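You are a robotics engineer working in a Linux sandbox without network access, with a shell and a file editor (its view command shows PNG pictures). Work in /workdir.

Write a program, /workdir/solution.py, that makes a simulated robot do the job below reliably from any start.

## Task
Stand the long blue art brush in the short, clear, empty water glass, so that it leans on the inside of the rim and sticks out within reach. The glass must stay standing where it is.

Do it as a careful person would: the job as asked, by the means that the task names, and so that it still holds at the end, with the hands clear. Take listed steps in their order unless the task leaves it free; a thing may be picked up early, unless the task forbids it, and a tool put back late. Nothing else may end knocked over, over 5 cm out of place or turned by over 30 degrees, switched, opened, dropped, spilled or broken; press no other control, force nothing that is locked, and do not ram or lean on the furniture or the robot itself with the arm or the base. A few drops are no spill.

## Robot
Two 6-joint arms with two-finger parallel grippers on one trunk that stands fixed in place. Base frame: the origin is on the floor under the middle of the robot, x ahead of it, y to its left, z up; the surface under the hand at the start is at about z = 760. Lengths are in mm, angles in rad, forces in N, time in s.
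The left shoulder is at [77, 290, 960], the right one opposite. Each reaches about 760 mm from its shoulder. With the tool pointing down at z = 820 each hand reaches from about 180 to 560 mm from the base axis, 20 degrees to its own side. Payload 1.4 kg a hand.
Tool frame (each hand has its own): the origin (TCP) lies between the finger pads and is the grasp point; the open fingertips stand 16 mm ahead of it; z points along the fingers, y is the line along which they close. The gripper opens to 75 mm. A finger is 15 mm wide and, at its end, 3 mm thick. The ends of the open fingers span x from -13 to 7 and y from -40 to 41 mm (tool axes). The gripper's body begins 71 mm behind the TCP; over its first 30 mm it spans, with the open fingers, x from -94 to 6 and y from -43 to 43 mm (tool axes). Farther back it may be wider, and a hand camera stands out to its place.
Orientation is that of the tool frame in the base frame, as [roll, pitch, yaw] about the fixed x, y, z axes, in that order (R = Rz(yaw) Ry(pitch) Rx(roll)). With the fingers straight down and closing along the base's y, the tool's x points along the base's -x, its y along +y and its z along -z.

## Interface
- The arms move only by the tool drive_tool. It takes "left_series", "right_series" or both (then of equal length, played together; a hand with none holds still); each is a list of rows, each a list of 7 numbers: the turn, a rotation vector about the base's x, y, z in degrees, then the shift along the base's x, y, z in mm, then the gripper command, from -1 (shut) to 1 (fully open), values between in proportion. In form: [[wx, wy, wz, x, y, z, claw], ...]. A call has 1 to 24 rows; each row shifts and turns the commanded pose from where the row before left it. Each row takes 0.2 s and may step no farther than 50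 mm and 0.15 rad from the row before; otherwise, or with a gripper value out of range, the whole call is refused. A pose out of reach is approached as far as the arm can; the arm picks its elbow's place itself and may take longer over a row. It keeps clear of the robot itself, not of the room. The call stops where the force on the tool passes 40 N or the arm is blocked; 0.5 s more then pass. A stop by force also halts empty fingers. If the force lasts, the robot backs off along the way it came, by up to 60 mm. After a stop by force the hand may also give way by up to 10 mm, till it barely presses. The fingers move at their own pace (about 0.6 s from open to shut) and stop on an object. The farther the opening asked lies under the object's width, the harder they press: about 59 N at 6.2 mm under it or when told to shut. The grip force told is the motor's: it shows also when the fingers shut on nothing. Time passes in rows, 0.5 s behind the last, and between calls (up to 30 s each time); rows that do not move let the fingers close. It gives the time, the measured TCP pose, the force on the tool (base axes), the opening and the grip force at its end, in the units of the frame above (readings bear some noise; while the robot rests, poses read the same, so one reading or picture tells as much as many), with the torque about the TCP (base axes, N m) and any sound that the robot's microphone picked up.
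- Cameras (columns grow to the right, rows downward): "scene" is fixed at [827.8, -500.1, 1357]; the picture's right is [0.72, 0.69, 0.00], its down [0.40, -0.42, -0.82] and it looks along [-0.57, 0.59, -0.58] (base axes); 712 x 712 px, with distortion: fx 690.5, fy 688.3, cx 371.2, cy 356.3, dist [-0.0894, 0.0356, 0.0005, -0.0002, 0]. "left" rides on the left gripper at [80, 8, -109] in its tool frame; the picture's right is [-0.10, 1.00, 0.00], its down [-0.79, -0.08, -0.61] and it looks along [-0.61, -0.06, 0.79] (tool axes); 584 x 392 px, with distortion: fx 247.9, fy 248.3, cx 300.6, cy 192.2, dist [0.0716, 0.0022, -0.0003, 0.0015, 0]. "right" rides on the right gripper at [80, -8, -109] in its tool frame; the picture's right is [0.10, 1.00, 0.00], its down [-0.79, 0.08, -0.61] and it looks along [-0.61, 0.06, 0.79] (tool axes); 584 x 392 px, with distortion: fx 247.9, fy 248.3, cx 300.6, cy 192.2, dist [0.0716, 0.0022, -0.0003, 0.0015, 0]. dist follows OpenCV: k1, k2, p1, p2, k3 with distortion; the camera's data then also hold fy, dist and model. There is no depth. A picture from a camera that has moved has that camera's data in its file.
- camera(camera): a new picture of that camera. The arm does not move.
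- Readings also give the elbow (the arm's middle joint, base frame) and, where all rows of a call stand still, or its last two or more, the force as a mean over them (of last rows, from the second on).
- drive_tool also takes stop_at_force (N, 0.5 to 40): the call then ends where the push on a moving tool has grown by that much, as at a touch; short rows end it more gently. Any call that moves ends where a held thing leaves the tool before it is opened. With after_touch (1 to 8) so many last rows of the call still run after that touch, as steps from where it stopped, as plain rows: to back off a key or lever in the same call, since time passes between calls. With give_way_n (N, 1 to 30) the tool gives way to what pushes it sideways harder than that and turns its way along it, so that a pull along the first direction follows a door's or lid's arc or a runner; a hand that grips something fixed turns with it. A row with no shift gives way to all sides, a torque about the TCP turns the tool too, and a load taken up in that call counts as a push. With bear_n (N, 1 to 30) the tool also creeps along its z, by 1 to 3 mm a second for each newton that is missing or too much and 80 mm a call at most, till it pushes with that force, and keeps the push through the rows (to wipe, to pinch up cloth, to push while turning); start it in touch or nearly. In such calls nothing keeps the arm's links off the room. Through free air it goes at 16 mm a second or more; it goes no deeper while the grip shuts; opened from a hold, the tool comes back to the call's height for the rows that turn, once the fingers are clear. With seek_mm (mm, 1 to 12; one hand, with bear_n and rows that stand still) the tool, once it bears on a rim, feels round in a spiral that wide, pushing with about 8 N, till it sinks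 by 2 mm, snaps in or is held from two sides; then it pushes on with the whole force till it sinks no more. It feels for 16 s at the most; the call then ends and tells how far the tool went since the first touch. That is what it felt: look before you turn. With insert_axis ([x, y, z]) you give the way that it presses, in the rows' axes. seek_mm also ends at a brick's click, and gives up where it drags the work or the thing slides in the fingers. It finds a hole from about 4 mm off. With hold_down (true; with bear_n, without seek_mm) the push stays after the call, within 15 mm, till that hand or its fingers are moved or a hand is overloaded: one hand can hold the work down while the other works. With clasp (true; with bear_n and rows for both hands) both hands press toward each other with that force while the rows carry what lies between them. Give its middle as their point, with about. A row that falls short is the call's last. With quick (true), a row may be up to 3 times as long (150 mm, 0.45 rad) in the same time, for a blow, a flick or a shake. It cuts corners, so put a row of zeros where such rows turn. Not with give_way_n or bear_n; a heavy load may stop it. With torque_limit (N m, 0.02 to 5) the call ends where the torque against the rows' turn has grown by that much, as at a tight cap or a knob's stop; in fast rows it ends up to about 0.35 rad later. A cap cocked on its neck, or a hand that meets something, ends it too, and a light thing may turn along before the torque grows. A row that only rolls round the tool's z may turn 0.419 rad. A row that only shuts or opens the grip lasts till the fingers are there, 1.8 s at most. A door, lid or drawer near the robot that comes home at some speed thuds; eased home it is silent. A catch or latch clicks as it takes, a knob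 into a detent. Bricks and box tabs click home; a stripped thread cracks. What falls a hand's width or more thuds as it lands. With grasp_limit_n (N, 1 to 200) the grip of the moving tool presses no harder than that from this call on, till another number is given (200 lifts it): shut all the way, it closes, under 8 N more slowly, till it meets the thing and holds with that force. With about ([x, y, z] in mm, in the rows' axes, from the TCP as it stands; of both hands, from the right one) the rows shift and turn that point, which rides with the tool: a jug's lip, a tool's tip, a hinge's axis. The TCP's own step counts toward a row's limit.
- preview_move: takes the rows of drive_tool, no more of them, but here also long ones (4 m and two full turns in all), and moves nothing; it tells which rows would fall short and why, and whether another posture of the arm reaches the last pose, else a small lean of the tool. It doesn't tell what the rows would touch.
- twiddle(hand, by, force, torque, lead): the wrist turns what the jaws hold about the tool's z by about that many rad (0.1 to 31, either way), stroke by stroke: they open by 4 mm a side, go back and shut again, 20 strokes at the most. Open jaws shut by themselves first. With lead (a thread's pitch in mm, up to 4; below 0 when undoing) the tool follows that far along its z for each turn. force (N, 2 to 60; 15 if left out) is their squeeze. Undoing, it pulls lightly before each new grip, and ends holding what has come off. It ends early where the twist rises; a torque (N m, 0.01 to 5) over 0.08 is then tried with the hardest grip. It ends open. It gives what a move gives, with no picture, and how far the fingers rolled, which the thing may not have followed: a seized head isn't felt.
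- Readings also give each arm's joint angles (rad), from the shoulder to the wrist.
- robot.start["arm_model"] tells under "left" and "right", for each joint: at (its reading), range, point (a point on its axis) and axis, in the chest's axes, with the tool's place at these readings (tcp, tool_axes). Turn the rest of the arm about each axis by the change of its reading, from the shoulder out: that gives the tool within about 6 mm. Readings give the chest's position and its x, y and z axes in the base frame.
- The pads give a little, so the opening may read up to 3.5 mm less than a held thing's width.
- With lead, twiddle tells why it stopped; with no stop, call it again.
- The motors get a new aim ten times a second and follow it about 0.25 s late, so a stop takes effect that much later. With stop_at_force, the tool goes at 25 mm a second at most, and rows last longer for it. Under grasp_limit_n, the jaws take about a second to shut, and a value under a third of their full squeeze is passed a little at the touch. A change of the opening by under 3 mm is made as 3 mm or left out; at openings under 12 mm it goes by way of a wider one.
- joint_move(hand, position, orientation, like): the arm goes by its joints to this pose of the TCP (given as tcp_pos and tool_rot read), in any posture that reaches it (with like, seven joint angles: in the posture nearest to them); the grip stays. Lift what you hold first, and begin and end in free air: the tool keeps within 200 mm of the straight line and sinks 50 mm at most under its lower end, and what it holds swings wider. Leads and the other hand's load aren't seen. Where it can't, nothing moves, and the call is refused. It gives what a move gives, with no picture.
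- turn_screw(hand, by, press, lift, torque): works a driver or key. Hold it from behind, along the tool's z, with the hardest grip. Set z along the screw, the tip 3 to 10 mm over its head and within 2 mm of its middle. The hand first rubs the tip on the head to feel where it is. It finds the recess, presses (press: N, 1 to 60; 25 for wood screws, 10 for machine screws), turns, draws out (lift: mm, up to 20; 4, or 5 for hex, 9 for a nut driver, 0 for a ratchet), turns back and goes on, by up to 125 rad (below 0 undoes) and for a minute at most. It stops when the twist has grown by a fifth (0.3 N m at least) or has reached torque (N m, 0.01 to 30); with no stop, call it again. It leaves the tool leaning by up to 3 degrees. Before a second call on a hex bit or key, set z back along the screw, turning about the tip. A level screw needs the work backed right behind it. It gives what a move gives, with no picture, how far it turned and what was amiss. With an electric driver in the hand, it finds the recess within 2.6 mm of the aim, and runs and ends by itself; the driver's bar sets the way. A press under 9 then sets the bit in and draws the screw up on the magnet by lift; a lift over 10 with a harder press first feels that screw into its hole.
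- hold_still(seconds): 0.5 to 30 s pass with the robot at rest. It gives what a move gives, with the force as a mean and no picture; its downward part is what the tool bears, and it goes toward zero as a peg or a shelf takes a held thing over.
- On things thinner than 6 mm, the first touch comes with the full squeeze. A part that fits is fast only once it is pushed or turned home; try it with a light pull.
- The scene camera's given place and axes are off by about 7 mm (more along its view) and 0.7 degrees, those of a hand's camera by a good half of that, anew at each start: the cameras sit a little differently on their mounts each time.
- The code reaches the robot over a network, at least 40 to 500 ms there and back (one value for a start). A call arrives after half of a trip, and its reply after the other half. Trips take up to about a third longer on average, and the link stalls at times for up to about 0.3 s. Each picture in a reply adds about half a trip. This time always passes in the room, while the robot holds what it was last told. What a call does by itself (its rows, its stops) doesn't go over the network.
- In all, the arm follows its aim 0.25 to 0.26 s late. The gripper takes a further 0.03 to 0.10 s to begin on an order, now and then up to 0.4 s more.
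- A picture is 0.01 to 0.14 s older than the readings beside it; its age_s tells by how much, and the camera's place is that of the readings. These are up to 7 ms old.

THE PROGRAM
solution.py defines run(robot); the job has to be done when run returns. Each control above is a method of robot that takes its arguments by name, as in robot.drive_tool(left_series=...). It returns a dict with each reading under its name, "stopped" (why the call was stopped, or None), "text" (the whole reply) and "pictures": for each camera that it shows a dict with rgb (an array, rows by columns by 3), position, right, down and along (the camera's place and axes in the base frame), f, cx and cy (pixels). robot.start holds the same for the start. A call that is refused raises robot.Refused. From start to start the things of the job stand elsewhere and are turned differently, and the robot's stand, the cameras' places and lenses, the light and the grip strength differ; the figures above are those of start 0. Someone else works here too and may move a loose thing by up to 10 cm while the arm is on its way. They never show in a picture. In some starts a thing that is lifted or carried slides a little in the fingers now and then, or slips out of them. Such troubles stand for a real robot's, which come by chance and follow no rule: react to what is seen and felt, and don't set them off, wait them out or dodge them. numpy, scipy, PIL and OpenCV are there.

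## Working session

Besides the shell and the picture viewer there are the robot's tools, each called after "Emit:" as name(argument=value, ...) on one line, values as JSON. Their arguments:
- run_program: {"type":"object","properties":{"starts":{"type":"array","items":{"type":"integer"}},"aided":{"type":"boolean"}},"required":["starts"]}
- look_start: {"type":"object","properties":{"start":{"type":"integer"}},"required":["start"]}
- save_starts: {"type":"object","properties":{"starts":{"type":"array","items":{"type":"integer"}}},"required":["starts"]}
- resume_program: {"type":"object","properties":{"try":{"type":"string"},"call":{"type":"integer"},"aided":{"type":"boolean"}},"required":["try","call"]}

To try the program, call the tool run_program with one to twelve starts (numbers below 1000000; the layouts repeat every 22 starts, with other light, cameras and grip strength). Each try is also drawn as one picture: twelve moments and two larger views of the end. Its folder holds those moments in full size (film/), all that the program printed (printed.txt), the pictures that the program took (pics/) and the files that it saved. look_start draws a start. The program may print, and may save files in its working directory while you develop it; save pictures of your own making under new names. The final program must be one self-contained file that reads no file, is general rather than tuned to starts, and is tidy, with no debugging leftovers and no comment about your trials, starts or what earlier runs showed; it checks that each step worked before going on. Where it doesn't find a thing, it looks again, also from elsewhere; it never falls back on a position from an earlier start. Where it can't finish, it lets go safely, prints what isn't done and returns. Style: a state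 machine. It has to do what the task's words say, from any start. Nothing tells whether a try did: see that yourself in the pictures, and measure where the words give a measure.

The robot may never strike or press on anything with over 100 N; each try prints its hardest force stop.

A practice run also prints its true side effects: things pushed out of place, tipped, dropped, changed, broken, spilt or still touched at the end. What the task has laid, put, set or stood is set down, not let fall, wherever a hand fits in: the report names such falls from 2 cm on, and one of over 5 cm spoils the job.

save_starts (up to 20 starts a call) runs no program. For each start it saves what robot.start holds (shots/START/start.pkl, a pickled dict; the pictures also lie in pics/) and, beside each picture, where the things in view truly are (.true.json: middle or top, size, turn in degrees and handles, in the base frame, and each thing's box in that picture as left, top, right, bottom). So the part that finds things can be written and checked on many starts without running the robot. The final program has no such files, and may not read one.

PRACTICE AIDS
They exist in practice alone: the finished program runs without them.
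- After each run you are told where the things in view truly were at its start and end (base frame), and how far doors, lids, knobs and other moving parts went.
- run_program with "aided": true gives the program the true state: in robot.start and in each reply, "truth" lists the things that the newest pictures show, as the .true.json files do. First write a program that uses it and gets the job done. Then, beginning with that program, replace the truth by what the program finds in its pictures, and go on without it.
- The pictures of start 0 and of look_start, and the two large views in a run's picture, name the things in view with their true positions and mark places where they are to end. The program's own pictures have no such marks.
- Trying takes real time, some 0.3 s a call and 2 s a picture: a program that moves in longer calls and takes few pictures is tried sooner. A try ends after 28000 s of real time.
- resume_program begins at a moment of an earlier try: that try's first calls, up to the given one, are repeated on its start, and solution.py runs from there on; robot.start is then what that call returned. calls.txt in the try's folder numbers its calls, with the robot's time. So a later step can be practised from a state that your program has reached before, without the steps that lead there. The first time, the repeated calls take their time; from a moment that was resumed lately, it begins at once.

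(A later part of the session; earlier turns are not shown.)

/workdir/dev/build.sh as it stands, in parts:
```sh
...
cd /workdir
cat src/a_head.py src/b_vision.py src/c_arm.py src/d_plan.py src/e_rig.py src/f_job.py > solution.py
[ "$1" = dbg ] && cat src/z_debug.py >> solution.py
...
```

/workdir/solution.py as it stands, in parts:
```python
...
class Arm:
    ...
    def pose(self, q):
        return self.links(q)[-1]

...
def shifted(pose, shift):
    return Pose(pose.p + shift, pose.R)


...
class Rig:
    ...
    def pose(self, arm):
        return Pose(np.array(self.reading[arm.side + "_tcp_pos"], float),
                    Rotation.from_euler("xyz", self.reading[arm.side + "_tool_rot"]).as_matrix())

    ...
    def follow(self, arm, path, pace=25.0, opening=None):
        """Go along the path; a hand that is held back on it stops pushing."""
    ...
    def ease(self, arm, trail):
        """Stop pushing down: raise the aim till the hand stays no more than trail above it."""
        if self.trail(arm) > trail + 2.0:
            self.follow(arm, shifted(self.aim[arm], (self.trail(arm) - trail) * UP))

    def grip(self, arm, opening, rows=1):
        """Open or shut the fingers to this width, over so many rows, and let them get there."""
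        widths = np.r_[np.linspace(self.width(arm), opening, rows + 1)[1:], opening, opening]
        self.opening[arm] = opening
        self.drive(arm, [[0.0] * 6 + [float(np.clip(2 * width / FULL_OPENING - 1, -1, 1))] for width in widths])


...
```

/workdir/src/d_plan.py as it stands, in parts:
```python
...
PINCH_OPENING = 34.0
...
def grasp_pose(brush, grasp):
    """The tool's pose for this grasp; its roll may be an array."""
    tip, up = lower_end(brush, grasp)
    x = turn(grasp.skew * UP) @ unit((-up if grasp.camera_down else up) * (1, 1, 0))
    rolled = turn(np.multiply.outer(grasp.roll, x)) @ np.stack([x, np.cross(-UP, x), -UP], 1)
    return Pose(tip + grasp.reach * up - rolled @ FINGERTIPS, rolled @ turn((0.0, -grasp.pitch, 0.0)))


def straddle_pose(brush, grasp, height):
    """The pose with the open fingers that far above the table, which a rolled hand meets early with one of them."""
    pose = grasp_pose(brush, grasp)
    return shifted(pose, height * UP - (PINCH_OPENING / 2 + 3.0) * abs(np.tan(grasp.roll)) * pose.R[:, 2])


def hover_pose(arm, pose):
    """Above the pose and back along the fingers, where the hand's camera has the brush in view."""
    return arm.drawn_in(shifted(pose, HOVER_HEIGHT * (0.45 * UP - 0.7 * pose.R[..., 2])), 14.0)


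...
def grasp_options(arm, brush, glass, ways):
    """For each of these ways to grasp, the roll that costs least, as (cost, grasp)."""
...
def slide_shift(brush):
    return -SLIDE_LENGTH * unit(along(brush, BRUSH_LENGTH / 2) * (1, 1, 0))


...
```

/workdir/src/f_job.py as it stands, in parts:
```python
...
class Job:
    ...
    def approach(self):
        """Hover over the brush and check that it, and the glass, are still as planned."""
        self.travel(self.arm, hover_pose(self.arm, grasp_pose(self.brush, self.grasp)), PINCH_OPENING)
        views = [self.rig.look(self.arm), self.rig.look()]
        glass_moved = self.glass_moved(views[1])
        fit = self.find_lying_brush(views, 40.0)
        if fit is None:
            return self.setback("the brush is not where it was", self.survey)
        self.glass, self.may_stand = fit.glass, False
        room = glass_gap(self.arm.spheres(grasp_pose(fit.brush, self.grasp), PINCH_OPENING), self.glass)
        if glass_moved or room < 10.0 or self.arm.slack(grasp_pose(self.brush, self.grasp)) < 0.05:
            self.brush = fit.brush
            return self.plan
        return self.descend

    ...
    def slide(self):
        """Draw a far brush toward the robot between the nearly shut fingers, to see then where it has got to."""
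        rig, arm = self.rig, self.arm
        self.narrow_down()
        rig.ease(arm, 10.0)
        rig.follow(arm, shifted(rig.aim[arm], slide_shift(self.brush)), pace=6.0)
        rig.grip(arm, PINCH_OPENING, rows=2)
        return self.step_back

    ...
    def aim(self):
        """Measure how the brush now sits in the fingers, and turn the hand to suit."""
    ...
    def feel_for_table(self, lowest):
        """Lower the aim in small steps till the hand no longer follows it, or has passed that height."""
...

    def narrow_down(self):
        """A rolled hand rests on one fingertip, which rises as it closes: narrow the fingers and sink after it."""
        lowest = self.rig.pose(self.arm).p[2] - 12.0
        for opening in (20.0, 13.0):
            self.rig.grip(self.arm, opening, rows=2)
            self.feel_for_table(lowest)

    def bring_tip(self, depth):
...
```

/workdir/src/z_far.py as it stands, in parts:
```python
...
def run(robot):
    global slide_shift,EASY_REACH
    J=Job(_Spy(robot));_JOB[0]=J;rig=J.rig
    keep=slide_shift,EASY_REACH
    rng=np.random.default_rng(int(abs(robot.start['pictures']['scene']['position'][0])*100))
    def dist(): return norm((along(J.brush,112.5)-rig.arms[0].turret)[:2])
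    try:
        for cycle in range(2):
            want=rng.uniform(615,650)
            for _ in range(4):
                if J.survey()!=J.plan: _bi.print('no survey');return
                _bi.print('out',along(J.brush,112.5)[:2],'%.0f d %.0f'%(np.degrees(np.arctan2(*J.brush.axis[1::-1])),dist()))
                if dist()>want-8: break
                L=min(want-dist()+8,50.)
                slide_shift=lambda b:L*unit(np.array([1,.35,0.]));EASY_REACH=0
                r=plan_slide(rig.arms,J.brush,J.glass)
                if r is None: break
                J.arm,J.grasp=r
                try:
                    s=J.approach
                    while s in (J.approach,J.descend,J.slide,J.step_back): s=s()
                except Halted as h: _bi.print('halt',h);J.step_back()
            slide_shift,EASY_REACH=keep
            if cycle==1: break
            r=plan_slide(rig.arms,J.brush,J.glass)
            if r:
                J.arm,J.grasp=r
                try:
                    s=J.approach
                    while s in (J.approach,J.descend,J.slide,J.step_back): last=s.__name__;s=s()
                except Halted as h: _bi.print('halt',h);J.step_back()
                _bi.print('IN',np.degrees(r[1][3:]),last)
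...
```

```bash
cd /workdir; grep -v "seen\|rim #\|FIT" runs/021_start31/debug.txt | sed -n 8,130p | cut -c1-150
```

```text
   #7 left rows 4 t 8.6 p [608.1 147.4 858. ] lag [-0.  -1.3 -6.6] tw 0.008 st 32 F [8.3, -2.2, 0.2] w 34.2  
       TRUE [670.0, 137.0, 765.0] 82.0 18 [225.0, 9.0, 10.0] [759.0, 771.0] [429.0, -40.0] rel err [-2.9 -3.  -0.6]
     SLIDE left Grasp(bristles_down=False, reach=130.0, camera_down=False, pitch=40, skew=38, roll=-12)
   #9 left rows 6 t 11.3 p [648.5 181.1 843.7] lag [ 1.6 -2.1  9.5] tw 0.016 st 44 F [2.0, -0.3, 2.8] w 34.2  
       TRUE [670.0, 137.0, 765.0] 82.0 18 [225.0, 9.0, 10.0] [759.0, 771.0] [429.0, -40.0] rel err [-3.2 -3.7 -0.9]
   #12 left rows 6 t 13.7 p [667.9 159.4 799.9] lag [0.7 1.6 5.9] tw 0.012 st 22 F [-11.8, 2.8, 0.4] w 34.2  
   #13 left rows 2 t 14.7 p [669.3 155.5 802.9] lag [1.2 1.5 5.3] tw 0.009 st 21 F [-12.0, 1.8, 0.1] w 34.2  
       TRUE [670.0, 137.0, 765.0] 82.0 18 [225.0, 9.0, 10.0] [759.0, 771.0] [429.0, -40.0] rel err [ -0.5 -10.5  -0.7]
   #15 left rows 2 t 15.8 p [668.6 149.4 792.5] lag [1.2 1.6 4.5] tw 0.010 st 23 F [11.8, -1.3, 0.1] w 34.2  
   #16 left rows 5 t 17.4 p [669.3 148.6 779.7] lag [2.  0.8 9.9] tw 0.012 st 23 F [-6.1, 1.5, 2.1] w 34.2  
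   #17 left rows 3 t 18.6 p [669.5 148.6 779.5] lag [ 2.2  0.8 14.7] tw 0.011 st 23 F [-4.7, 1.7, 3.2] w 34.2  
   #18 left rows 2 t 19.6 p [669.4 148.6 779.5] lag [2.1 0.8 9. ] tw 0.011 st 23 F [-9.2, 2.1, 3.1] w 34.2  
       TRUE [670.0, 137.0, 765.0] 82.0 18 [225.0, 9.0, 10.0] [759.0, 771.0] [429.0, -40.0] rel err [ -0.8 -12.8  -0.7]
   #20 left rows 4 t 21.3 p [669.1 148.7 778.8] lag [1.8 0.9 8.3] tw 0.010 st 23 F [-1.1, 0.1, 0.2] w 20.1  
   #21 left rows 3 t 22.4 p [669.1 148.5 778.2] lag [ 1.8  0.7 12.7] tw 0.009 st 23 F [-5.9, 1.6, 3.2] w 20.1  
   #22 left rows 3 t 23.6 p [669.1 148.5 777.9] lag [ 1.8  0.7 17.4] tw 0.009 st 24 F [-5.4, 1.8, 3.8] w 20.1  
   #23 left rows 4 t 25.0 p [672.  147.6 778.2] lag [ 4.7 -0.2 17.7] tw 0.025 st 24 F [-5.7, 1.4, 3.4] w 13.3  
   #24 left rows 3 t 26.1 p [672.8 147.6 777.6] lag [ 5.5 -0.2 22.1] tw 0.030 st 24 F [-6.3, 0.7, 4.4] w 13.7  
   #25 left rows 2 t 27.2 p [672.9 147.6 778.1] lag [ 5.6 -0.2 10.5] tw 0.029 st 23 F [-10.1, 2.4, 2.1] w 13.7  
   #26 left rows 12 t 29.0 p [662.8 145.6 780.5] lag [54.4  9.3 12.9] tw 0.070 st 79 F [-1.2, -0.1, 0.6] w 12.9 stopped in row 5 (left hand): the held
   #27 left rows 4 t 30.4 p [641.  164.7 830.1] lag [-1.  -1.5 -7.5] tw 0.016 st 58 F [6.6, -0.9, -0.3] w 33.8  
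       TRUE [669.0, 136.0, 764.0] 91.0 54 [225.0, 9.0, 10.0] [757.0, 772.0] [429.0, -40.0] rel err [-3.7 -3.6  0.4]
     SLIDE left Grasp(bristles_down=False, reach=130.0, camera_down=False, pitch=40, skew=38, roll=-10)
   #29 left rows 8 t 33.8 p [641.6 176.4 842.5] lag [ 0.3 -3.1  8. ] tw 0.015 st 52 F [3.8, -1.0, 1.2] w 33.8  
       TRUE [669.0, 136.0, 764.0] 91.0 54 [225.0, 9.0, 10.0] [757.0, 772.0] [429.0, -40.0] rel err [-3.6 -4.3  0.3]
   #32 left rows 6 t 36.5 p [663.1 157.8 800.4] lag [-1.1  2.   4. ] tw 0.004 st 28 F [-12.9, 1.8, 1.5] w 33.8  
   #33 left rows 2 t 37.5 p [663.9 152.4 802.8] lag [-1.7  1.8  2.3] tw 0.010 st 27 F [2.8, 0.6, -0.6] w 33.8  
       TRUE [669.0, 136.0, 764.0] 91.0 54 [225.0, 9.0, 10.0] [757.0, 772.0] [429.0, -40.0] rel err [ -1.5 -12.2   0.5]
   #35 left rows 2 t 38.7 p [663.  147.  793.4] lag [-3.9  2.5  2. ] tw 0.018 st 26 F [-8.4, 2.4, 0.9] w 33.8  
   #36 left rows 5 t 40.2 p [669.4 144.5 780.4] lag [0.2 0.7 7.6] tw 0.009 st 27 F [-7.6, 2.1, 2.6] w 33.8  
   #37 left rows 3 t 41.4 p [670.7 144.3 779.2] lag [ 1.5  0.5 11.4] tw 0.010 st 27 F [-2.7, 1.1, 2.8] w 33.8  
   #38 left rows 3 t 42.6 p [670.8 144.6 779. ] lag [ 1.6  0.8 16.2] tw 0.010 st 28 F [-3.7, 1.2, 4.6] w 33.8  
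   #39 left rows 2 t 43.6 p [670.7 144.4 779.4] lag [1.5 0.6 9.4] tw 0.010 st 27 F [-5.1, 2.0, 3.3] w 33.8  
       TRUE [669.0, 136.0, 764.0] 91.0 54 [225.0, 9.0, 10.0] [757.0, 772.0] [429.0, -40.0] rel err [ -1.4 -15.4   0.4]
   #41 left rows 4 t 45.3 p [670.6 143.8 778.2] lag [1.4 0.  8.2] tw 0.006 st 27 F [-7.8, 1.6, 2.5] w 19.8  
   #42 left rows 3 t 46.5 p [670.6 144.  777.9] lag [ 1.4  0.2 12.9] tw 0.006 st 28 F [-0.8, 0.6, 3.6] w 19.8  
   #43 left rows 3 t 47.9 p [670.7 143.9 777.7] lag [ 1.5  0.1 17.7] tw 0.007 st 28 F [-2.7, 1.1, 5.0] w 20.1  
   #44 left rows 4 t 49.2 p [674.4 143.  779.1] lag [ 5.2 -0.8 19.1] tw 0.023 st 28 F [-1.4, 0.1, 3.6] w 12.9  
   #45 left rows 3 t 50.4 p [674.7 142.6 778.8] lag [ 5.5 -1.2 23.8] tw 0.025 st 28 F [-5.8, 2.0, 5.7] w 12.9  
   #46 left rows 2 t 51.4 p [674.6 142.7 779.4] lag [ 5.4 -1.1 10.6] tw 0.024 st 27 F [-8.1, 1.7, 1.9] w 12.9  
   #47 left rows 5 t 52.9 p [689.  145.5 781.3] lag [ 0.3 -5.1 12.5] tw 0.011 st 9 F [-15.1, 2.1, 2.1] w 12.9  
   #48 left rows 4 t 55.5 p [689.2 144.4 781.6] lag [ 0.5 -6.2 12.8] tw 0.015 st 9 F [-3.7, 0.6, -0.6] w 33.8  
   #49 left rows 4 t 56.9 p [667.2 160.8 832.5] lag [-0.9 -2.7 -7. ] tw 0.014 st 26 F [10.3, -2.0, -0.8] w 33.8  
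       TRUE [691.0, 139.0, 764.0] 83.0 54 [225.0, 9.0, 10.0] [757.0, 772.0] [429.0, -40.0] rel err [-3.7 -3.9  0.4]
survey
       TRUE [691.0, 139.0, 764.0] 83.0 54 [225.0, 9.0, 10.0] [757.0, 772.0] [429.0, -40.0] rel err [-3.7 -3.9  0.4]
plan
     PLAN left Grasp(bristles_down=False, reach=156.0, camera_down=False, pitch=20, skew=0.0, roll=-30)
     SLIDE left Grasp(bristles_down=False, reach=130.0, camera_down=False, pitch=40, skew=38, roll=-16)
approach
   #52 left rows 8 t 61.1 p [665.5 178.7 842.8] lag [ 1.  -4.   9.4] tw 0.013 st 39 F [-2.5, -0.6, 0.8] w 33.8  
       TRUE [691.0, 139.0, 764.0] 83.0 54 [225.0, 9.0, 10.0] [757.0, 772.0] [429.0, -40.0] rel err [-3.8 -4.6  0.2]
descend
   #55 left rows 5 t 63.3 p [684.6 163.6 801. ] lag [-1.   2.1  4.6] tw 0.006 st 16 F [-11.5, 1.9, 2.0] w 33.8  
   #56 left rows 2 t 64.3 p [686.2 156.9 804.6] lag [-1.3  1.5  3.4] tw 0.009 st 15 F [-3.2, 1.6, 0.7] w 33.8  
       TRUE [691.0, 139.0, 764.0] 83.0 54 [225.0, 9.0, 10.0] [757.0, 772.0] [429.0, -40.0] rel err [ -1.5 -12.6   0.4]
   #58 left rows 2 t 65.4 p [687.2 149.4 800.2] lag [-1.   0.9  8.5] tw 0.005 st 16 F [-1.3, 1.0, 1.9] w 33.8  
   #59 left rows 2 t 66.3 p [687.6 149.6 794.8] lag [-0.2  0.4  8.2] tw 0.006 st 16 F [-5.2, 1.5, 3.0] w 33.8  
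   #60 left rows 5 t 67.9 p [688.7 149.5 780.7] lag [ 1.6 -0.2 12.8] tw 0.014 st 17 F [-11.9, 2.7, 3.4] w 33.8  
   #61 left rows 3 t 69.1 p [688.8 149.5 780.5] lag [ 1.7 -0.2 17.6] tw 0.014 st 17 F [-11.8, 2.2, 5.5] w 33.8  
   #62 left rows 2 t 70.0 p [688.9 149.3 781.3] lag [ 1.8 -0.4  9.8] tw 0.014 st 17 F [-7.5, 2.2, 2.1] w 33.8  
       TRUE [691.0, 139.0, 764.0] 83.0 54 [225.0, 9.0, 10.0] [757.0, 772.0] [429.0, -40.0] rel err [ -2.  -14.    0.4]
slide
   #64 left rows 4 t 71.8 p [687.9 149.5 779.3] lag [ 0.8 -0.2  7.8] tw 0.006 st 17 F [-7.6, 1.4, 1.9] w 19.8  
   #65 left rows 3 t 73.0 p [688.  149.4 779. ] lag [ 0.9 -0.3 12.5] tw 0.005 st 17 F [-9.9, 1.7, 2.8] w 19.8  
   #66 left rows 3 t 74.1 p [687.6 149.4 778.8] lag [ 0.5 -0.3 17.3] tw 0.005 st 17 F [-10.5, 2.3, 4.3] w 20.1  
   #67 left rows 4 t 75.7 p [690.4 148.7 779.4] lag [ 3.3 -1.  17.9] tw 0.019 st 17 F [-4.3, 1.6, 3.5] w 12.9  
   #68 left rows 3 t 76.8 p [691.9 148.5 779.2] lag [ 4.8 -1.2 22.7] tw 0.025 st 17 F [-5.3, 2.2, 4.1] w 12.9  
   #69 left rows 2 t 77.8 p [691.8 148.4 780.1] lag [ 4.7 -1.3 10.9] tw 0.025 st 17 F [0.7, -0.7, 1.3] w 12.9  
   #70 left rows 12 t 80.8 p [640.7 138.8 779.8] lag [12.6  0.3 10.6] tw 0.053 st 73 F [9.7, -0.9, -0.4] w 12.9  
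   #71 left rows 4 t 82.5 p [644.  141.3 781.6] lag [15.9  2.8 12.4] tw 0.067 st 73 F [4.5, 0.4, 0.0] w 33.8  
step_back
   #72 left rows 4 t 83.9 p [620.2 158.8 834.1] lag [-0.9 -1.8 -4. ] tw 0.011 st 91 F [6.1, -1.6, -1.9] w 33.8  
survey
       TRUE [646.0, 135.0, 764.0] 82.0 72 [225.0, 9.0, 10.0] [756.0, 772.0] [429.0, -40.0] rel err [-3.1 -2.9  0.4]
plan
     PLAN left Grasp(bristles_down=False, reach=156.0, camera_down=False, pitch=20, skew=0.0, roll=-20)
     SLIDE left Grasp(bristles_down=False, reach=130.0, camera_down=False, pitch=40, skew=38, roll=-8)
approach
   #74 left rows 8 t 88.1 p [623.8 181.3 841.7] lag [-2.4 -1.9  7. ] tw 0.004 st 51 F [0.8, -0.3, 0.1] w 33.8  
       TRUE [646.0, 135.0, 764.0] 82.0 72 [225.0, 9.0, 10.0] [756.0, 772.0] [429.0, -40.0] rel err [-3.5 -4.   0.2]
descend
   #77 left rows 6 t 90.7 p [645.8 156.5 800.8] lag [-2.9  1.3  5.2] tw 0.005 st 29 F [-10.0, 1.8, 0.1] w 33.8  
       TRUE [646.0, 135.0, 764.0] 82.0 72 [225.0, 9.0, 10.0] [756.0, 772.0] [429.0, -40.0] rel err [ -1.1 -10.3   0.4]
   #79 left rows 3 t 92.1 p [647.1 146.6 795.1] lag [-1.3  0.6  7.6] tw 0.003 st 30 F [2.2, 0.0, 1.0] w 33.8  
   #80 left rows 6 t 93.8 p [647.2 146.6 778.1] lag [ 0.4 -0.1 12. ] tw 0.009 st 32 F [-4.5, 2.2, 3.1] w 33.8  
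   #81 left rows 3 t 95.0 p [647.3 146.5 778.1] lag [ 0.5 -0.2 17. ] tw 0.010 st 32 F [2.3, 0.5, 4.1] w 34.2  
   #82 left rows 2 t 96.0 p [647.2 146.3 778.5] lag [ 0.4 -0.4  9.4] tw 0.007 st 32 F [-0.4, 1.2, -0.4] w 33.8  
       TRUE [646.0, 135.0, 764.0] 82.0 72 [225.0, 9.0, 10.0] [756.0, 772.0] [429.0, -40.0] rel err [ -1.7 -12.9   0.4]
slide
   #84 left rows 4 t 97.8 p [646.  146.2 777.5] lag [-0.8 -0.5  8.4] tw 0.006 st 32 F [-7.4, 2.3, 2.2] w 19.8  
   #85 left rows 3 t 98.9 p [646.  146.3 777.1] lag [-0.8 -0.4 13. ] tw 0.006 st 32 F [-6.6, 1.2, 2.6] w 20.1  
   #86 left rows 3 t 100.1 p [645.9 146.  776.7] lag [-0.9 -0.7 17.6] tw 0.006 st 32 F [-8.1, 2.5, 4.0] w 20.1  
   #87 left rows 4 t 101.5 p [650.2 144.8 778.1] lag [ 3.4 -1.9 19. ] tw 0.019 st 32 F [-7.4, 1.0, 3.2] w 13.3  
   #88 left rows 3 t 102.6 p [651.1 144.6 777.2] lag [ 4.3 -2.1 23.1] tw 0.022 st 32 F [-7.6, 2.1, 4.6] w 13.3  
   #89 left rows 2 t 103.6 p [651.  144.5 778.3] lag [ 4.2 -2.2 11.1] tw 0.022 st 32 F [-4.6, -0.5, 1.7] w 13.3  
   #90 left rows 12 t 106.6 p [603.  134.4 779.1] lag [15.  -0.5 11.9] tw 0.057 st 88 F [6.1, -0.6, 0.4] w 12.9  
   #91 left rows 4 t 108.3 p [603.5 135.3 779. ] lag [15.5  0.4 11.8] tw 0.062 st 88 F [3.7, 0.1, -0.3] w 33.8  
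step_back
   #92 left rows 4 t 109.7 p [583.8 156.  832. ] lag [-1.3 -1.2 -4.8] tw 0.021 st 100 F [4.6, -1.3, -2.0] w 33.8  
survey
       TRUE [604.0, 127.0, 765.0] 91.0 36 [225.0, 9.0, 10.0] [757.0, 772.0] [429.0, -40.0] rel err [-2.3 -2.5 -0.6]
plan
     PLAN left Grasp(bristles_down=False, reach=166.0, camera_down=True, pitch=0, skew=0.0, roll=12)
post_lookout
   #95 right rows 14 t 115.5 p [ 548.3 -154.1 1027.9] lag [-1.2 -0.8  3.8] tw 0.008 st 18 F [-1.2, -0.7, 0.3] w 0.0  
approach
   #98 left rows 24 t 122.3 p [589.6 179.6 867.9] lag [  1.  -11.5  24. ] tw 0.180 st 39 F [-7.2, 0.9, -0.7] w 33.8  
   #99 left rows 2 t 123.3 p [588.2 187.7 850.6] lag [-0.4 -3.4  6.7] tw 0.031 st 39 F [-3.2, 0.4, 0.9] w 33.8  
       TRUE [604.0, 127.0, 765.0] 91.0 36 [225.0, 9.0, 10.0] [757.0, 772.0] [429.0, -40.0] rel err [-1.7 -3.4 -0.6]
descend
   #102 left rows 5 t 125.9 p [598.9 182.7 805.5] lag [-2.3  0.1  4.6] tw 0.018 st 26 F [-10.7, 2.2, 1.6] w 33.8  
       TRUE [604.0, 127.0, 765.0] 91.0 36 [225.0, 9.0, 10.0] [757.0, 772.0] [429.0, -40.0] rel err [ -1.2 -12.3  -0.4]
   #104 left rows 2 t 127.0 p [604.2 177.1 800.2] lag [1.1 1.  8.8] tw 0.031 st 27 F [0.9, 0.1, 1.7] w 33.8  
   #105 left rows 2 t 128.0 p [599.7 176.6 793.6] lag [0.1 1.4 6.4] tw 0.025 st 28 F [-10.8, 3.1, 1.5] w 33.8  
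   #106 left rows 5 t 129.5 p [602.2 175.  780.5] lag [1.5 0.3 9.9] tw 0.027 st 29 F [-0.6, 0.8, 2.3] w 33.8  
   #107 left rows 3 t 130.7 p [601.7 175.1 778.7] lag [ 1.   0.4 13.1] tw 0.027 st 30 F [1.9, -0.8, 3.1] w 33.8  
   #108 left rows 3 t 131.9 p [601.7 175.1 778.4] lag [ 1.   0.4 17.8] tw 0.027 st 30 F [-2.8, 1.4, 5.6] w 33.8  
   #109 left rows 2 t 132.8 p [601.8 175.3 778.9] lag [1.1 0.6 9.5] tw 0.027 st 29 F [-1.2, 0.7, 3.1] w 33.8  
       TRUE [604.0, 127.0, 765.0] 91.0 36 [225.0, 9.0, 10.0] [757.0, 772.0] [429.0, -40.0] rel err [ -1.7 -14.3  -0.4]
pinch
   #111 left rows 4 t 134.6 p [600.9 174.4 778.3] lag [ 0.2 -0.3  8.9] tw 0.024 st 29 F [-1.8, -0.4, 2.0] w 20.1  
   #112 left rows 3 t 135.7 p [600.8 174.4 777.1] lag [ 0.1 -0.3 12.7] tw 0.022 st 30 F [1.1, 1.5, 3.9] w 20.1  
```

```bash
cd /workdir; python3 - <<'E'
def rep(a,b):
    global s
    assert s.count(a)==1,a
    s=s.replace(a,b)
p='src/d_plan.py';s=open(p).read()
rep('''def straddle_pose(''','''def straddle_opening(grasp):
    return PINCH_OPENING + 18.0 * abs(grasp.skew)


def straddle_pose(''')
rep("(PINCH_OPENING / 2 + 3.0) * abs","(straddle_opening(grasp) / 2 + 3.0) * abs")
open(p,'w').write(s)
p='src/f_job.py';s=open(p).read()
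rep("hover_pose(self.arm, grasp_pose(self.brush, self.grasp)), PINCH_OPENING)","hover_pose(self.arm, grasp_pose(self.brush, self.grasp)), straddle_opening(self.grasp))")
rep('''        self.narrow_down()
        rig.ease(arm, 10.0)
        rig.follow(arm, shifted(rig.aim[arm], slide_shift(self.brush)), pace=6.0)
''','''        for opening in (20.0, 15.0):
            self.narrow_down(opening)
            rig.ease(arm, 12.0)
            rig.follow(arm, shifted(rig.aim[arm], slide_shift(self.brush) / 2), pace=6.0)
''')
rep('''            self.narrow_down()
''','''            self.narrow_down(20.0)
            self.narrow_down(13.0)
''')
rep('''    def narrow_down(self):''','''    def narrow_down(self, opening):''')
rep('''        lowest = self.rig.pose(self.arm).p[2] - 12.0
        for opening in (20.0, 13.0):
            self.rig.grip(self.arm, opening, rows=2)
            self.feel_for_table(lowest)
''','''        self.rig.grip(self.arm, opening, rows=2)
        self.feel_for_table(self.rig.pose(self.arm).p[2] - 10.0)
''')
open(p,'w').write(s)
p='src/z_far.py';s=open(p).read()
rep("for cycle in range(2):","for cycle in range(3):")
rep("if cycle==1: break","if cycle==2: break")
rep("np.array([1,.35,0.])","np.array([1,.2,0.])")
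rep("                J.arm,J.grasp=r\n                try:\n                    s=J.approach\n                    while s in (J.approach,J.descend,J.slide,J.step_back): s=s()",
"""                best=min(grasp_options(rig.arms[0],J.brush,J.glass,product((False,),(120.,),(False,True),np.radians((-15,0,20)),(0.,))),key=lambda o:o[0],default=None)
                if best is None: break
                J.arm,J.grasp=rig.arms[0],best[1]
                try:
                    s=J.approach
                    while s in (J.approach,J.descend): s=s()
                    if s==J.pinch: s=J.slide()
                    if s==J.step_back: s()""")
open(p,'w').write(s)
E
dev/build.sh dbg; cat src/z_far.py >> solution.py
```

```text
1653 solution.py
```

Emit:
run_program(starts=[9,12,31,34,38], aided=true)

```text
start 9: the program ran to its end; ended at 461 s after 262 calls; force stops 0; side effects: none; picture: runs/022_start9/film.png
truly, at the start (base frame, mm): art brush middle [622.0, 113.0, 765.0], turned 86.0 degrees; water jar top [429.0, -40.0, 769.0], turned -139.0 degrees; brush water glass middle [429.0, -40.0, 815.0], turned -139.0 degrees; pink dye pad lid middle [447.0, -315.0, 778.0], turned -111.0 degrees; pink dye ink pad middle [447.0, -315.0, 773.0], turned -111.0 degrees; yellow blending tool middle [322.0, -400.0, 796.0], turned -135.0 degrees; coral dye pad lid middle [433.0, -354.0, 778.0], turned -111.0 degrees; coral dye ink pad middle [433.0, -354.0, 773.0], turned -111.0 degrees; orange card flap middle [573.0, -255.0, 768.0], turned to -0.0 degrees (shut 0.0, open 178.0); pink blending tool middle [371.0, -449.0, 796.0], turned -135.0 degrees; wooden stamp middle [233.0, -453.0, 772.0], turned -127.0 degrees
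truly, at the end (base frame, mm): art brush middle [403.0, -43.0, 868.0], turned 6.0 degrees; water jar top [429.0, -40.0, 769.0], turned -139.0 degrees; orange card flap middle [573.0, -255.0, 768.0], turned to -0.0 degrees (shut 0.0, open 178.0); pink dye pad lid middle [447.0, -315.0, 778.0], turned -111.0 degrees; brush water glass middle [429.0, -40.0, 815.0], turned -139.0 degrees; orange greeting card middle [593.0, -293.0, 767.0], turned -156.0 degrees; pink dye ink pad middle [447.0, -315.0, 773.0], turned -111.0 degrees; coral dye pad lid middle [433.0, -354.0, 778.0], turned -111.0 degrees; coral dye ink pad middle [433.0, -354.0, 773.0], turned -111.0 degrees; pale pink greeting card front middle [665.0, -320.0, 771.0], turned to -0.0 degrees (shut 0.0, open 178.0); glass craft mat middle [666.0, -246.0, 763.0], turned -135.0 degrees; dragonfly greeting card front middle [704.0, -210.0, 771.0], turned to -0.0 degrees (shut 0.0, open 178.0); dragonfly greeting card middle [704.0, -210.0, 769.0], turned -130.0 degrees; pink blending tool middle [371.0, -449.0, 796.0], turned -135.0 degrees; yellow blending tool middle [322.0, -400.0, 796.0], turned -135.0 degrees; flower folder flap middle [809.0, -95.0, 774.0], turned to -0.0 degrees (shut 0.0, open 178.0)
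truly, parts that move: orange card flap turns from 0 (shut) to 178 (open) degrees: -0 at the start, -0 to -0 on the way, -0 at the end; leaf folder flap turns from 0 (shut) to 178 (open) degrees: -0 at the start, -0 to -0 on the way, -0 at the end; flower folder flap turns from 0 (shut) to 178 (open) degrees: -0 at the start, -0 to -0 on the way, -0 at the end; peach card blank front turns from 0 (shut) to 178 (open) degrees: 2.4 at the start, 2.4 to 2.4 on the way, 2.4 at the end; dragonfly greeting card front turns from 0 (shut) to 178 (open) degrees: -0 at the start, -0 to -0 on the way, -0 at the end; pale pink greeting card front turns from 0 (shut) to 178 (open) degrees: -0 at the start, -0 to -0 on the way, -0 at the end
out [625.2 108. ] 86 d 597
out [644.5 106.9] 83 d 616
IN [40. 38. -8.] step_back
out [605.7 106.4] 88 d 579
out [633.3 105.3] 84 d 606
out [651.6 104. ] 82 d 623
out [671.5 100.2] 78 d 643
IN [ 40.  38. -16.] step_back
out [634.   99.1] 71 d 608
out [646.5  94.9] 68 d 621
survey
plan
approach
descend
slide
step_back
survey
plan
post_lookout
approach
plan
post_lookout
approach
plan
post_lookout
approach
plan
post_lookout
approach
plan
post_lookout
approach
descend
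pinch
carry
aim
insert
release
verify
finish
Done: the brush stands in the glass and leans on the rim.

start 12: the program ran to its end; ended at 385 s after 236 calls; force stops 0; side effects: none; picture: runs/022_start12/film.png
truly, at the start (base frame, mm): art brush middle [609.0, 163.0, 765.0], turned 75.0 degrees; water jar top [411.0, -111.0, 769.0], turned 74.0 degrees; brush water glass middle [411.0, -111.0, 815.0], turned 74.0 degrees; pink dye pad lid middle [483.0, -280.0, 778.0], turned -111.0 degrees; pink dye ink pad middle [483.0, -280.0, 773.0], turned -111.0 degrees; yellow blending tool middle [357.0, -364.0, 796.0], turned -135.0 degrees; coral dye pad lid middle [468.0, -318.0, 778.0], turned -111.0 degrees; coral dye ink pad middle [468.0, -318.0, 773.0], turned -111.0 degrees; pink blending tool middle [407.0, -414.0, 796.0], turned -135.0 degrees; wooden stamp middle [269.0, -417.0, 772.0], turned -127.0 degrees; orange card flap middle [608.0, -219.0, 768.0], turned to -0.0 degrees (shut 0.0, open 178.0); wooden stamp middle [325.0, -453.0, 772.0], turned -141.0 degrees; yellow pigment pad lid middle [567.0, -380.0, 815.0], turned -164.0 degrees; orange greeting card middle [629.0, -258.0, 767.0], turned -156.0 degrees; yellow pigment ink pad middle [567.0, -380.0, 809.0], turned -164.0 degrees; red pigment pad lid middle [569.0, -379.0, 797.0], turned -159.0 degrees
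truly, at the end (base frame, mm): art brush middle [387.0, -97.0, 868.0], turned -33.0 degrees; water jar top [411.0, -111.0, 769.0], turned 74.0 degrees; pink dye pad lid middle [483.0, -280.0, 778.0], turned -111.0 degrees; coral dye pad lid middle [468.0, -318.0, 778.0], turned -111.0 degrees; yellow pigment pad lid middle [567.0, -380.0, 815.0], turned -164.0 degrees; pink dye ink pad middle [483.0, -280.0, 773.0], turned -111.0 degrees; coral dye ink pad middle [468.0, -318.0, 773.0], turned -111.0 degrees; yellow pigment ink pad middle [567.0, -380.0, 809.0], turned -164.0 degrees; yellow blending tool middle [357.0, -364.0, 796.0], turned -135.0 degrees; red pigment ink pad middle [569.0, -379.0, 791.0], turned -159.0 degrees; green pigment ink pad middle [569.0, -375.0, 773.0], turned -157.0 degrees; brush water glass middle [411.0, -111.0, 815.0], turned 74.0 degrees; orange card flap middle [608.0, -219.0, 768.0], turned to -0.0 degrees (shut 0.0, open 178.0); orange greeting card middle [629.0, -258.0, 767.0], turned -156.0 degrees; pale pink greeting card front middle [700.0, -284.0, 771.0], turned to -0.0 degrees (shut 0.0, open 178.0); pale pink greeting card middle [700.0, -284.0, 770.0], turned -149.0 degrees
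truly, parts that move: orange card flap turns from 0 (shut) to 178 (open) degrees: -0 at the start, -0 to -0 on the way, -0 at the end; leaf folder flap turns from 0 (shut) to 178 (open) degrees: -0 at the start, -0 to -0 on the way, -0 at the end; flower folder flap turns from 0 (shut) to 178 (open) degrees: -0 at the start, -0 to -0 on the way, -0 at the end; peach card blank front turns from 0 (shut) to 178 (open) degrees: 2.4 at the start, 2.4 to 2.4 on the way, 2.4 at the end; pale pink greeting card front turns from 0 (shut) to 178 (open) degrees: -0 at the start, -0 to -0 on the way, -0 at the end
out [605.5 153.4] 77 d 565
  the brush is not under the hand
out [647.3 201.5] 73 d 595
out [663.  199.2] 70 d 611
out [673.8 196.5] 68 d 622
IN [ 40. -38.  12.] step_back
out [662.8 200. ] 55 d 611
out [676.1 191.4] 52 d 626
out [681.8 187.1] 51 d 632
IN [ 40. -38.  10.] step_back
out [662.7 202.8] 4 d 610
survey
plan
post_lookout
approach
descend
pinch
carry
aim
insert
release
verify
finish
Done: the brush stands in the glass and leans on the rim.

start 31: the program ran to its end; ended at 383 s after 295 calls; force stops 0; side effects: none; picture: runs/022_start31/film.png
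truly, at the start (base frame, mm): art brush middle [622.0, 113.0, 765.0], turned 86.0 degrees; water jar top [429.0, -40.0, 769.0], turned -139.0 degrees; brush water glass middle [429.0, -40.0, 815.0], turned -139.0 degrees; pink dye pad lid middle [447.0, -315.0, 778.0], turned -111.0 degrees; pink dye ink pad middle [447.0, -315.0, 773.0], turned -111.0 degrees; yellow blending tool middle [322.0, -399.0, 796.0], turned -135.0 degrees; coral dye pad lid middle [433.0, -353.0, 778.0], turned -111.0 degrees; coral dye ink pad middle [433.0, -353.0, 773.0], turned -111.0 degrees; orange card flap middle [573.0, -255.0, 768.0], turned to -0.0 degrees (shut 0.0, open 178.0); pink blending tool middle [371.0, -449.0, 796.0], turned -135.0 degrees; wooden stamp middle [233.0, -453.0, 772.0], turned -127.0 degrees
truly, at the end (base frame, mm): art brush middle [409.0, -23.0, 869.0], turned 149.0 degrees; water jar top [429.0, -40.0, 769.0], turned -139.0 degrees; orange card flap middle [573.0, -255.0, 768.0], turned to -0.0 degrees (shut 0.0, open 178.0); brush water glass middle [429.0, -40.0, 815.0], turned -139.0 degrees; orange greeting card middle [593.0, -293.0, 767.0], turned -156.0 degrees; glass craft mat middle [666.0, -246.0, 763.0], turned -135.0 degrees; pink dye pad lid middle [447.0, -315.0, 778.0], turned -111.0 degrees; dragonfly greeting card front middle [704.0, -210.0, 771.0], turned to -0.0 degrees (shut 0.0, open 178.0); dragonfly greeting card middle [704.0, -210.0, 769.0], turned -130.0 degrees; pink dye ink pad middle [447.0, -315.0, 773.0], turned -111.0 degrees; pale pink greeting card front middle [665.0, -319.0, 771.0], turned to -0.0 degrees (shut 0.0, open 178.0); pale pink greeting card middle [665.0, -319.0, 770.0], turned -149.0 degrees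; yellow pigment pad lid middle [531.0, -415.0, 815.0], turned -164.0 degrees; coral dye pad lid middle [433.0, -353.0, 778.0], turned -111.0 degrees; yellow pigment ink pad middle [531.0, -415.0, 809.0], turned -164.0 degrees; coral dye ink pad middle [433.0, -353.0, 773.0], turned -111.0 degrees
truly, parts that move: orange card flap turns from 0 (shut) to 178 (open) degrees: -0 at the start, -0 to -0 on the way, -0 at the end; leaf folder flap turns from 0 (shut) to 178 (open) degrees: -0 at the start, -0 to -0 on the way, -0 at the end; flower folder flap turns from 0 (shut) to 178 (open) degrees: -0 at the start, -0 to -0 on the way, -0 at the end; peach card blank front turns from 0 (shut) to 178 (open) degrees: 2.4 at the start, 2.4 to 2.4 on the way, 2.4 at the end; dragonfly greeting card front turns from 0 (shut) to 178 (open) degrees: -0 at the start, -0 to -0 on the way, -0 at the end; pale pink greeting card front turns from 0 (shut) to 178 (open) degrees: -0 at the start, -0 to -0 on the way, -0 at the end
out [619.1 123.5] 87 d 586
out [641.  120.9] 84 d 608
out [659.3 118.4] 81 d 626
IN [ 40.  38. -12.] step_back
out [618.7 116.5] 86 d 588
out [637.  114.2] 83 d 606
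out [652.  111.9] 80 d 621
out [663.8 109.2] 76 d 633
IN [ 40.  38. -14.] step_back
out [622.2 109.2] 80 d 594
out [637.9 105.1] 77 d 610
out [644.4 103.2] 77 d 617
survey
plan
approach
descend
slide
step_back
survey
plan
post_lookout
approach
descend
pinch
carry
aim
replan
post_lookout
carry
aim
insert
release
verify
finish
Done: the brush stands in the glass and leans on the rim.

start 34: the program ran to its end; ended at 401 s after 299 calls; force stops 0; side effects: none; picture: runs/022_start34/film.png
truly, at the start (base frame, mm): art brush middle [609.0, 163.0, 765.0], turned 76.0 degrees; water jar top [411.0, -111.0, 769.0], turned 74.0 degrees; brush water glass middle [411.0, -111.0, 815.0], turned 74.0 degrees; pink dye pad lid middle [483.0, -280.0, 778.0], turned -111.0 degrees; pink dye ink pad middle [483.0, -280.0, 773.0], turned -111.0 degrees; yellow blending tool middle [357.0, -364.0, 796.0], turned -135.0 degrees; coral dye pad lid middle [468.0, -318.0, 778.0], turned -111.0 degrees; coral dye ink pad middle [468.0, -318.0, 773.0], turned -111.0 degrees; pink blending tool middle [407.0, -414.0, 796.0], turned -135.0 degrees; wooden stamp middle [269.0, -417.0, 772.0], turned -127.0 degrees; orange card flap middle [608.0, -219.0, 768.0], turned to -0.0 degrees (shut 0.0, open 178.0); wooden stamp middle [325.0, -452.0, 772.0], turned -141.0 degrees; yellow pigment pad lid middle [567.0, -380.0, 815.0], turned -164.0 degrees; orange greeting card middle [629.0, -258.0, 767.0], turned -156.0 degrees; yellow pigment ink pad middle [567.0, -380.0, 809.0], turned -164.0 degrees; red pigment pad lid middle [569.0, -379.0, 797.0], turned -159.0 degrees
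truly, at the end (base frame, mm): art brush middle [392.0, -91.0, 869.0], turned 141.0 degrees; water jar top [411.0, -111.0, 769.0], turned 74.0 degrees; brush water glass middle [411.0, -111.0, 815.0], turned 74.0 degrees; pink blending tool middle [407.0, -414.0, 796.0], turned -135.0 degrees; white blending tool middle [458.0, -461.0, 796.0], turned -135.0 degrees; coral dye pad lid middle [468.0, -318.0, 778.0], turned -111.0 degrees; coral dye ink pad middle [468.0, -318.0, 773.0], turned -111.0 degrees; pink dye pad lid middle [483.0, -280.0, 778.0], turned -111.0 degrees; pink dye ink pad middle [483.0, -280.0, 773.0], turned -111.0 degrees; yellow pigment pad lid middle [567.0, -380.0, 815.0], turned -164.0 degrees; yellow pigment ink pad middle [567.0, -380.0, 809.0], turned -164.0 degrees; red pigment pad lid middle [569.0, -379.0, 797.0], turned -159.0 degrees; red pigment ink pad middle [569.0, -379.0, 791.0], turned -159.0 degrees; green pigment pad lid middle [569.0, -375.0, 779.0], turned -157.0 degrees; green pigment ink pad middle [569.0, -375.0, 773.0], turned -157.0 degrees
truly, parts that move: orange card flap turns from 0 (shut) to 178 (open) degrees: -0 at the start, -0 to -0 on the way, -0 at the end; leaf folder flap turns from 0 (shut) to 178 (open) degrees: -0 at the start, -0 to -0 on the way, -0 at the end; flower folder flap turns from 0 (shut) to 178 (open) degrees: -0 at the start, -0 to -0 on the way, -0 at the end; peach card blank front turns from 0 (shut) to 178 (open) degrees: 2.4 at the start, 2.4 to 2.4 on the way, 2.4 at the end; dragonfly greeting card front turns from 0 (shut) to 178 (open) degrees: -0 at the start, -0 to -0 on the way, -0 at the end
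out [610.  151.7] 76 d 570
  the brush is not under the hand
out [522.2 164.4] 100 d 482
out [534.6 164.7] 108 d 493
out [538.1 167. ] 111 d 496
out [550.4 170.8] 124 d 507
out [554.4 172.8] 127 d 510
out [561.8 177. ] 135 d 517
out [568.9 182.2] 140 d 522
out [575.4 189.1] 146 d 527
out [580.7 195.7] 154 d 531
out [580.9 195.7] 155 d 531
out [581.8 195.3] 159 d 532
survey
plan
post_lookout
approach
descend
pinch
carry
aim
insert
release
verify
finish
Done: the brush stands in the glass and leans on the rim.

start 38: the program ran to its end; ended at 1538 s after 1140 calls; force stops 0; side effects: none; picture: runs/022_start38/film.png
truly, at the start (base frame, mm): art brush middle [588.0, 154.0, 765.0], turned 99.0 degrees; water jar top [367.0, -29.0, 769.0], turned 27.0 degrees; brush water glass middle [367.0, -29.0, 815.0], turned 27.0 degrees; pink dye pad lid middle [483.0, -280.0, 778.0], turned -111.0 degrees; pink dye ink pad middle [483.0, -280.0, 773.0], turned -111.0 degrees; yellow blending tool middle [357.0, -364.0, 796.0], turned -135.0 degrees; coral dye pad lid middle [468.0, -318.0, 778.0], turned -111.0 degrees; coral dye ink pad middle [468.0, -318.0, 773.0], turned -111.0 degrees; pink blending tool middle [407.0, -414.0, 796.0], turned -135.0 degrees; orange card flap middle [608.0, -219.0, 768.0], turned to -0.0 degrees (shut 0.0, open 178.0); wooden stamp middle [269.0, -417.0, 772.0], turned -127.0 degrees; wooden stamp middle [325.0, -452.0, 772.0], turned -141.0 degrees; orange greeting card middle [629.0, -258.0, 767.0], turned -156.0 degrees; yellow pigment pad lid middle [567.0, -380.0, 815.0], turned -164.0 degrees; yellow pigment ink pad middle [567.0, -380.0, 809.0], turned -164.0 degrees; red pigment pad lid middle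 [569.0, -379.0, 797.0], turned -159.0 degrees
truly, at the end (base frame, mm): art brush middle [618.0, 241.0, 764.0], turned 157.0 degrees; water jar top [367.0, -29.0, 769.0], turned 27.0 degrees; pink dye pad lid middle [483.0, -280.0, 778.0], turned -111.0 degrees; pink dye ink pad middle [483.0, -280.0, 773.0], turned -111.0 degrees; brush water glass middle [367.0, -29.0, 815.0], turned 27.0 degrees; coral dye pad lid middle [468.0, -318.0, 778.0], turned -111.0 degrees; coral dye ink pad middle [468.0, -318.0, 773.0], turned -111.0 degrees; orange card flap middle [608.0, -219.0, 768.0], turned to -0.0 degrees (shut 0.0, open 178.0); yellow pigment pad lid middle [567.0, -380.0, 815.0], turned -164.0 degrees; yellow pigment ink pad middle [567.0, -380.0, 809.0], turned -164.0 degrees; yellow blending tool middle [357.0, -364.0, 796.0], turned -135.0 degrees; orange greeting card middle [629.0, -258.0, 767.0], turned -156.0 degrees; red pigment pad lid middle [569.0, -379.0, 797.0], turned -159.0 degrees; red pigment ink pad middle [569.0, -379.0, 791.0], turned -159.0 degrees; green pigment pad lid middle [569.0, -375.0, 779.0], turned -157.0 degrees; pink blending tool middle [407.0, -414.0, 796.0], turned -135.0 degrees
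truly, parts that move: orange card flap turns from 0 (shut) to 178 (open) degrees: -0 at the start, -0 to -0 on the way, -0 at the end; leaf folder flap turns from 0 (shut) to 178 (open) degrees: -0 at the start, -0 to -0 on the way, -0 at the end; flower folder flap turns from 0 (shut) to 178 (open) degrees: -0 at the start, -0 to -0 on the way, -0 at the end; dragonfly greeting card front turns from 0 (shut) to 178 (open) degrees: -0 at the start, -0 to -0 on the way, -0 at the end; peach card blank front turns from 0 (shut) to 178 (open) degrees: 2.4 at the start, 2.4 to 2.4 on the way, 2.4 at the end
out [582.5 162. ] 99 d 540
out [608.4 168.7] 120 d 564
out [621.7 175.7] 130 d 575
out [627.  183.2] 134 d 579
IN [30. 38.  0.] step_back
out [608.1 175.6] 155 d 562
out [606.9 172.5] 156 d 561
out [607.1 172.4] 156 d 562
out [605.  168.6] 156 d 560
IN [30. 25.  0.] step_back
out [595.4 153.1] 165 d 555
out [597.1 160.4] 162 d 555
out [599.9 169.8] 161 d 555
out [600.9 181.8] 159 d 553
survey
plan
post_lookout
approach
descend
pinch
carry
aim
insert
  the brush could not be brought to the floor of the glass
back_out
replan
post_lookout
carry
aim
insert
  the brush could not be brought to the floor of the glass
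back_out
replan
post_lookout
carry
aim
insert
  the brush could not be brought to the floor of the glass
back_out
replan
post_lookout
carry
aim
insert
  the brush could not be brought to the floor of the glass
back_out
replan
post_lookout
carry
aim
insert
  the brush could not be brought to the floor of the glass
back_out
replan
post_lookout
carry
aim
insert
  the brush could not be brought to the floor of the glass
back_out
replan
post_lookout
carry
aim
insert
  the brush could not be brought to the floor of the glass
back_out
replan
  the brush can't be put into the glass as it is held
put_back
step_back
survey
plan
post_lookout
approach
descend
pinch
carry
aim
insert
  the brush could not be brought to the floor of the glass
back_out
replan
post_lookout
carry
aim
insert
  the brush could not be brought to the floor of the glass
back_out
replan
post_lookout
carry
aim
insert
  the brush could not be brought to the floor of the glass
back_out
replan
post_lookout
carry
aim
insert
  the brush could not be brought to the floor of the glass
back_out
replan
post_lookout
carry
aim
insert
  the brush could not be brought to the floor of the glass
back_out
replan
post_lookout
carry
aim
insert
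  the brush could not be brought to the floor of the glass
back_out
replan
Not done: the brush is not known to stand in the glass; the brush could not be brought to the floor of the glass.
```

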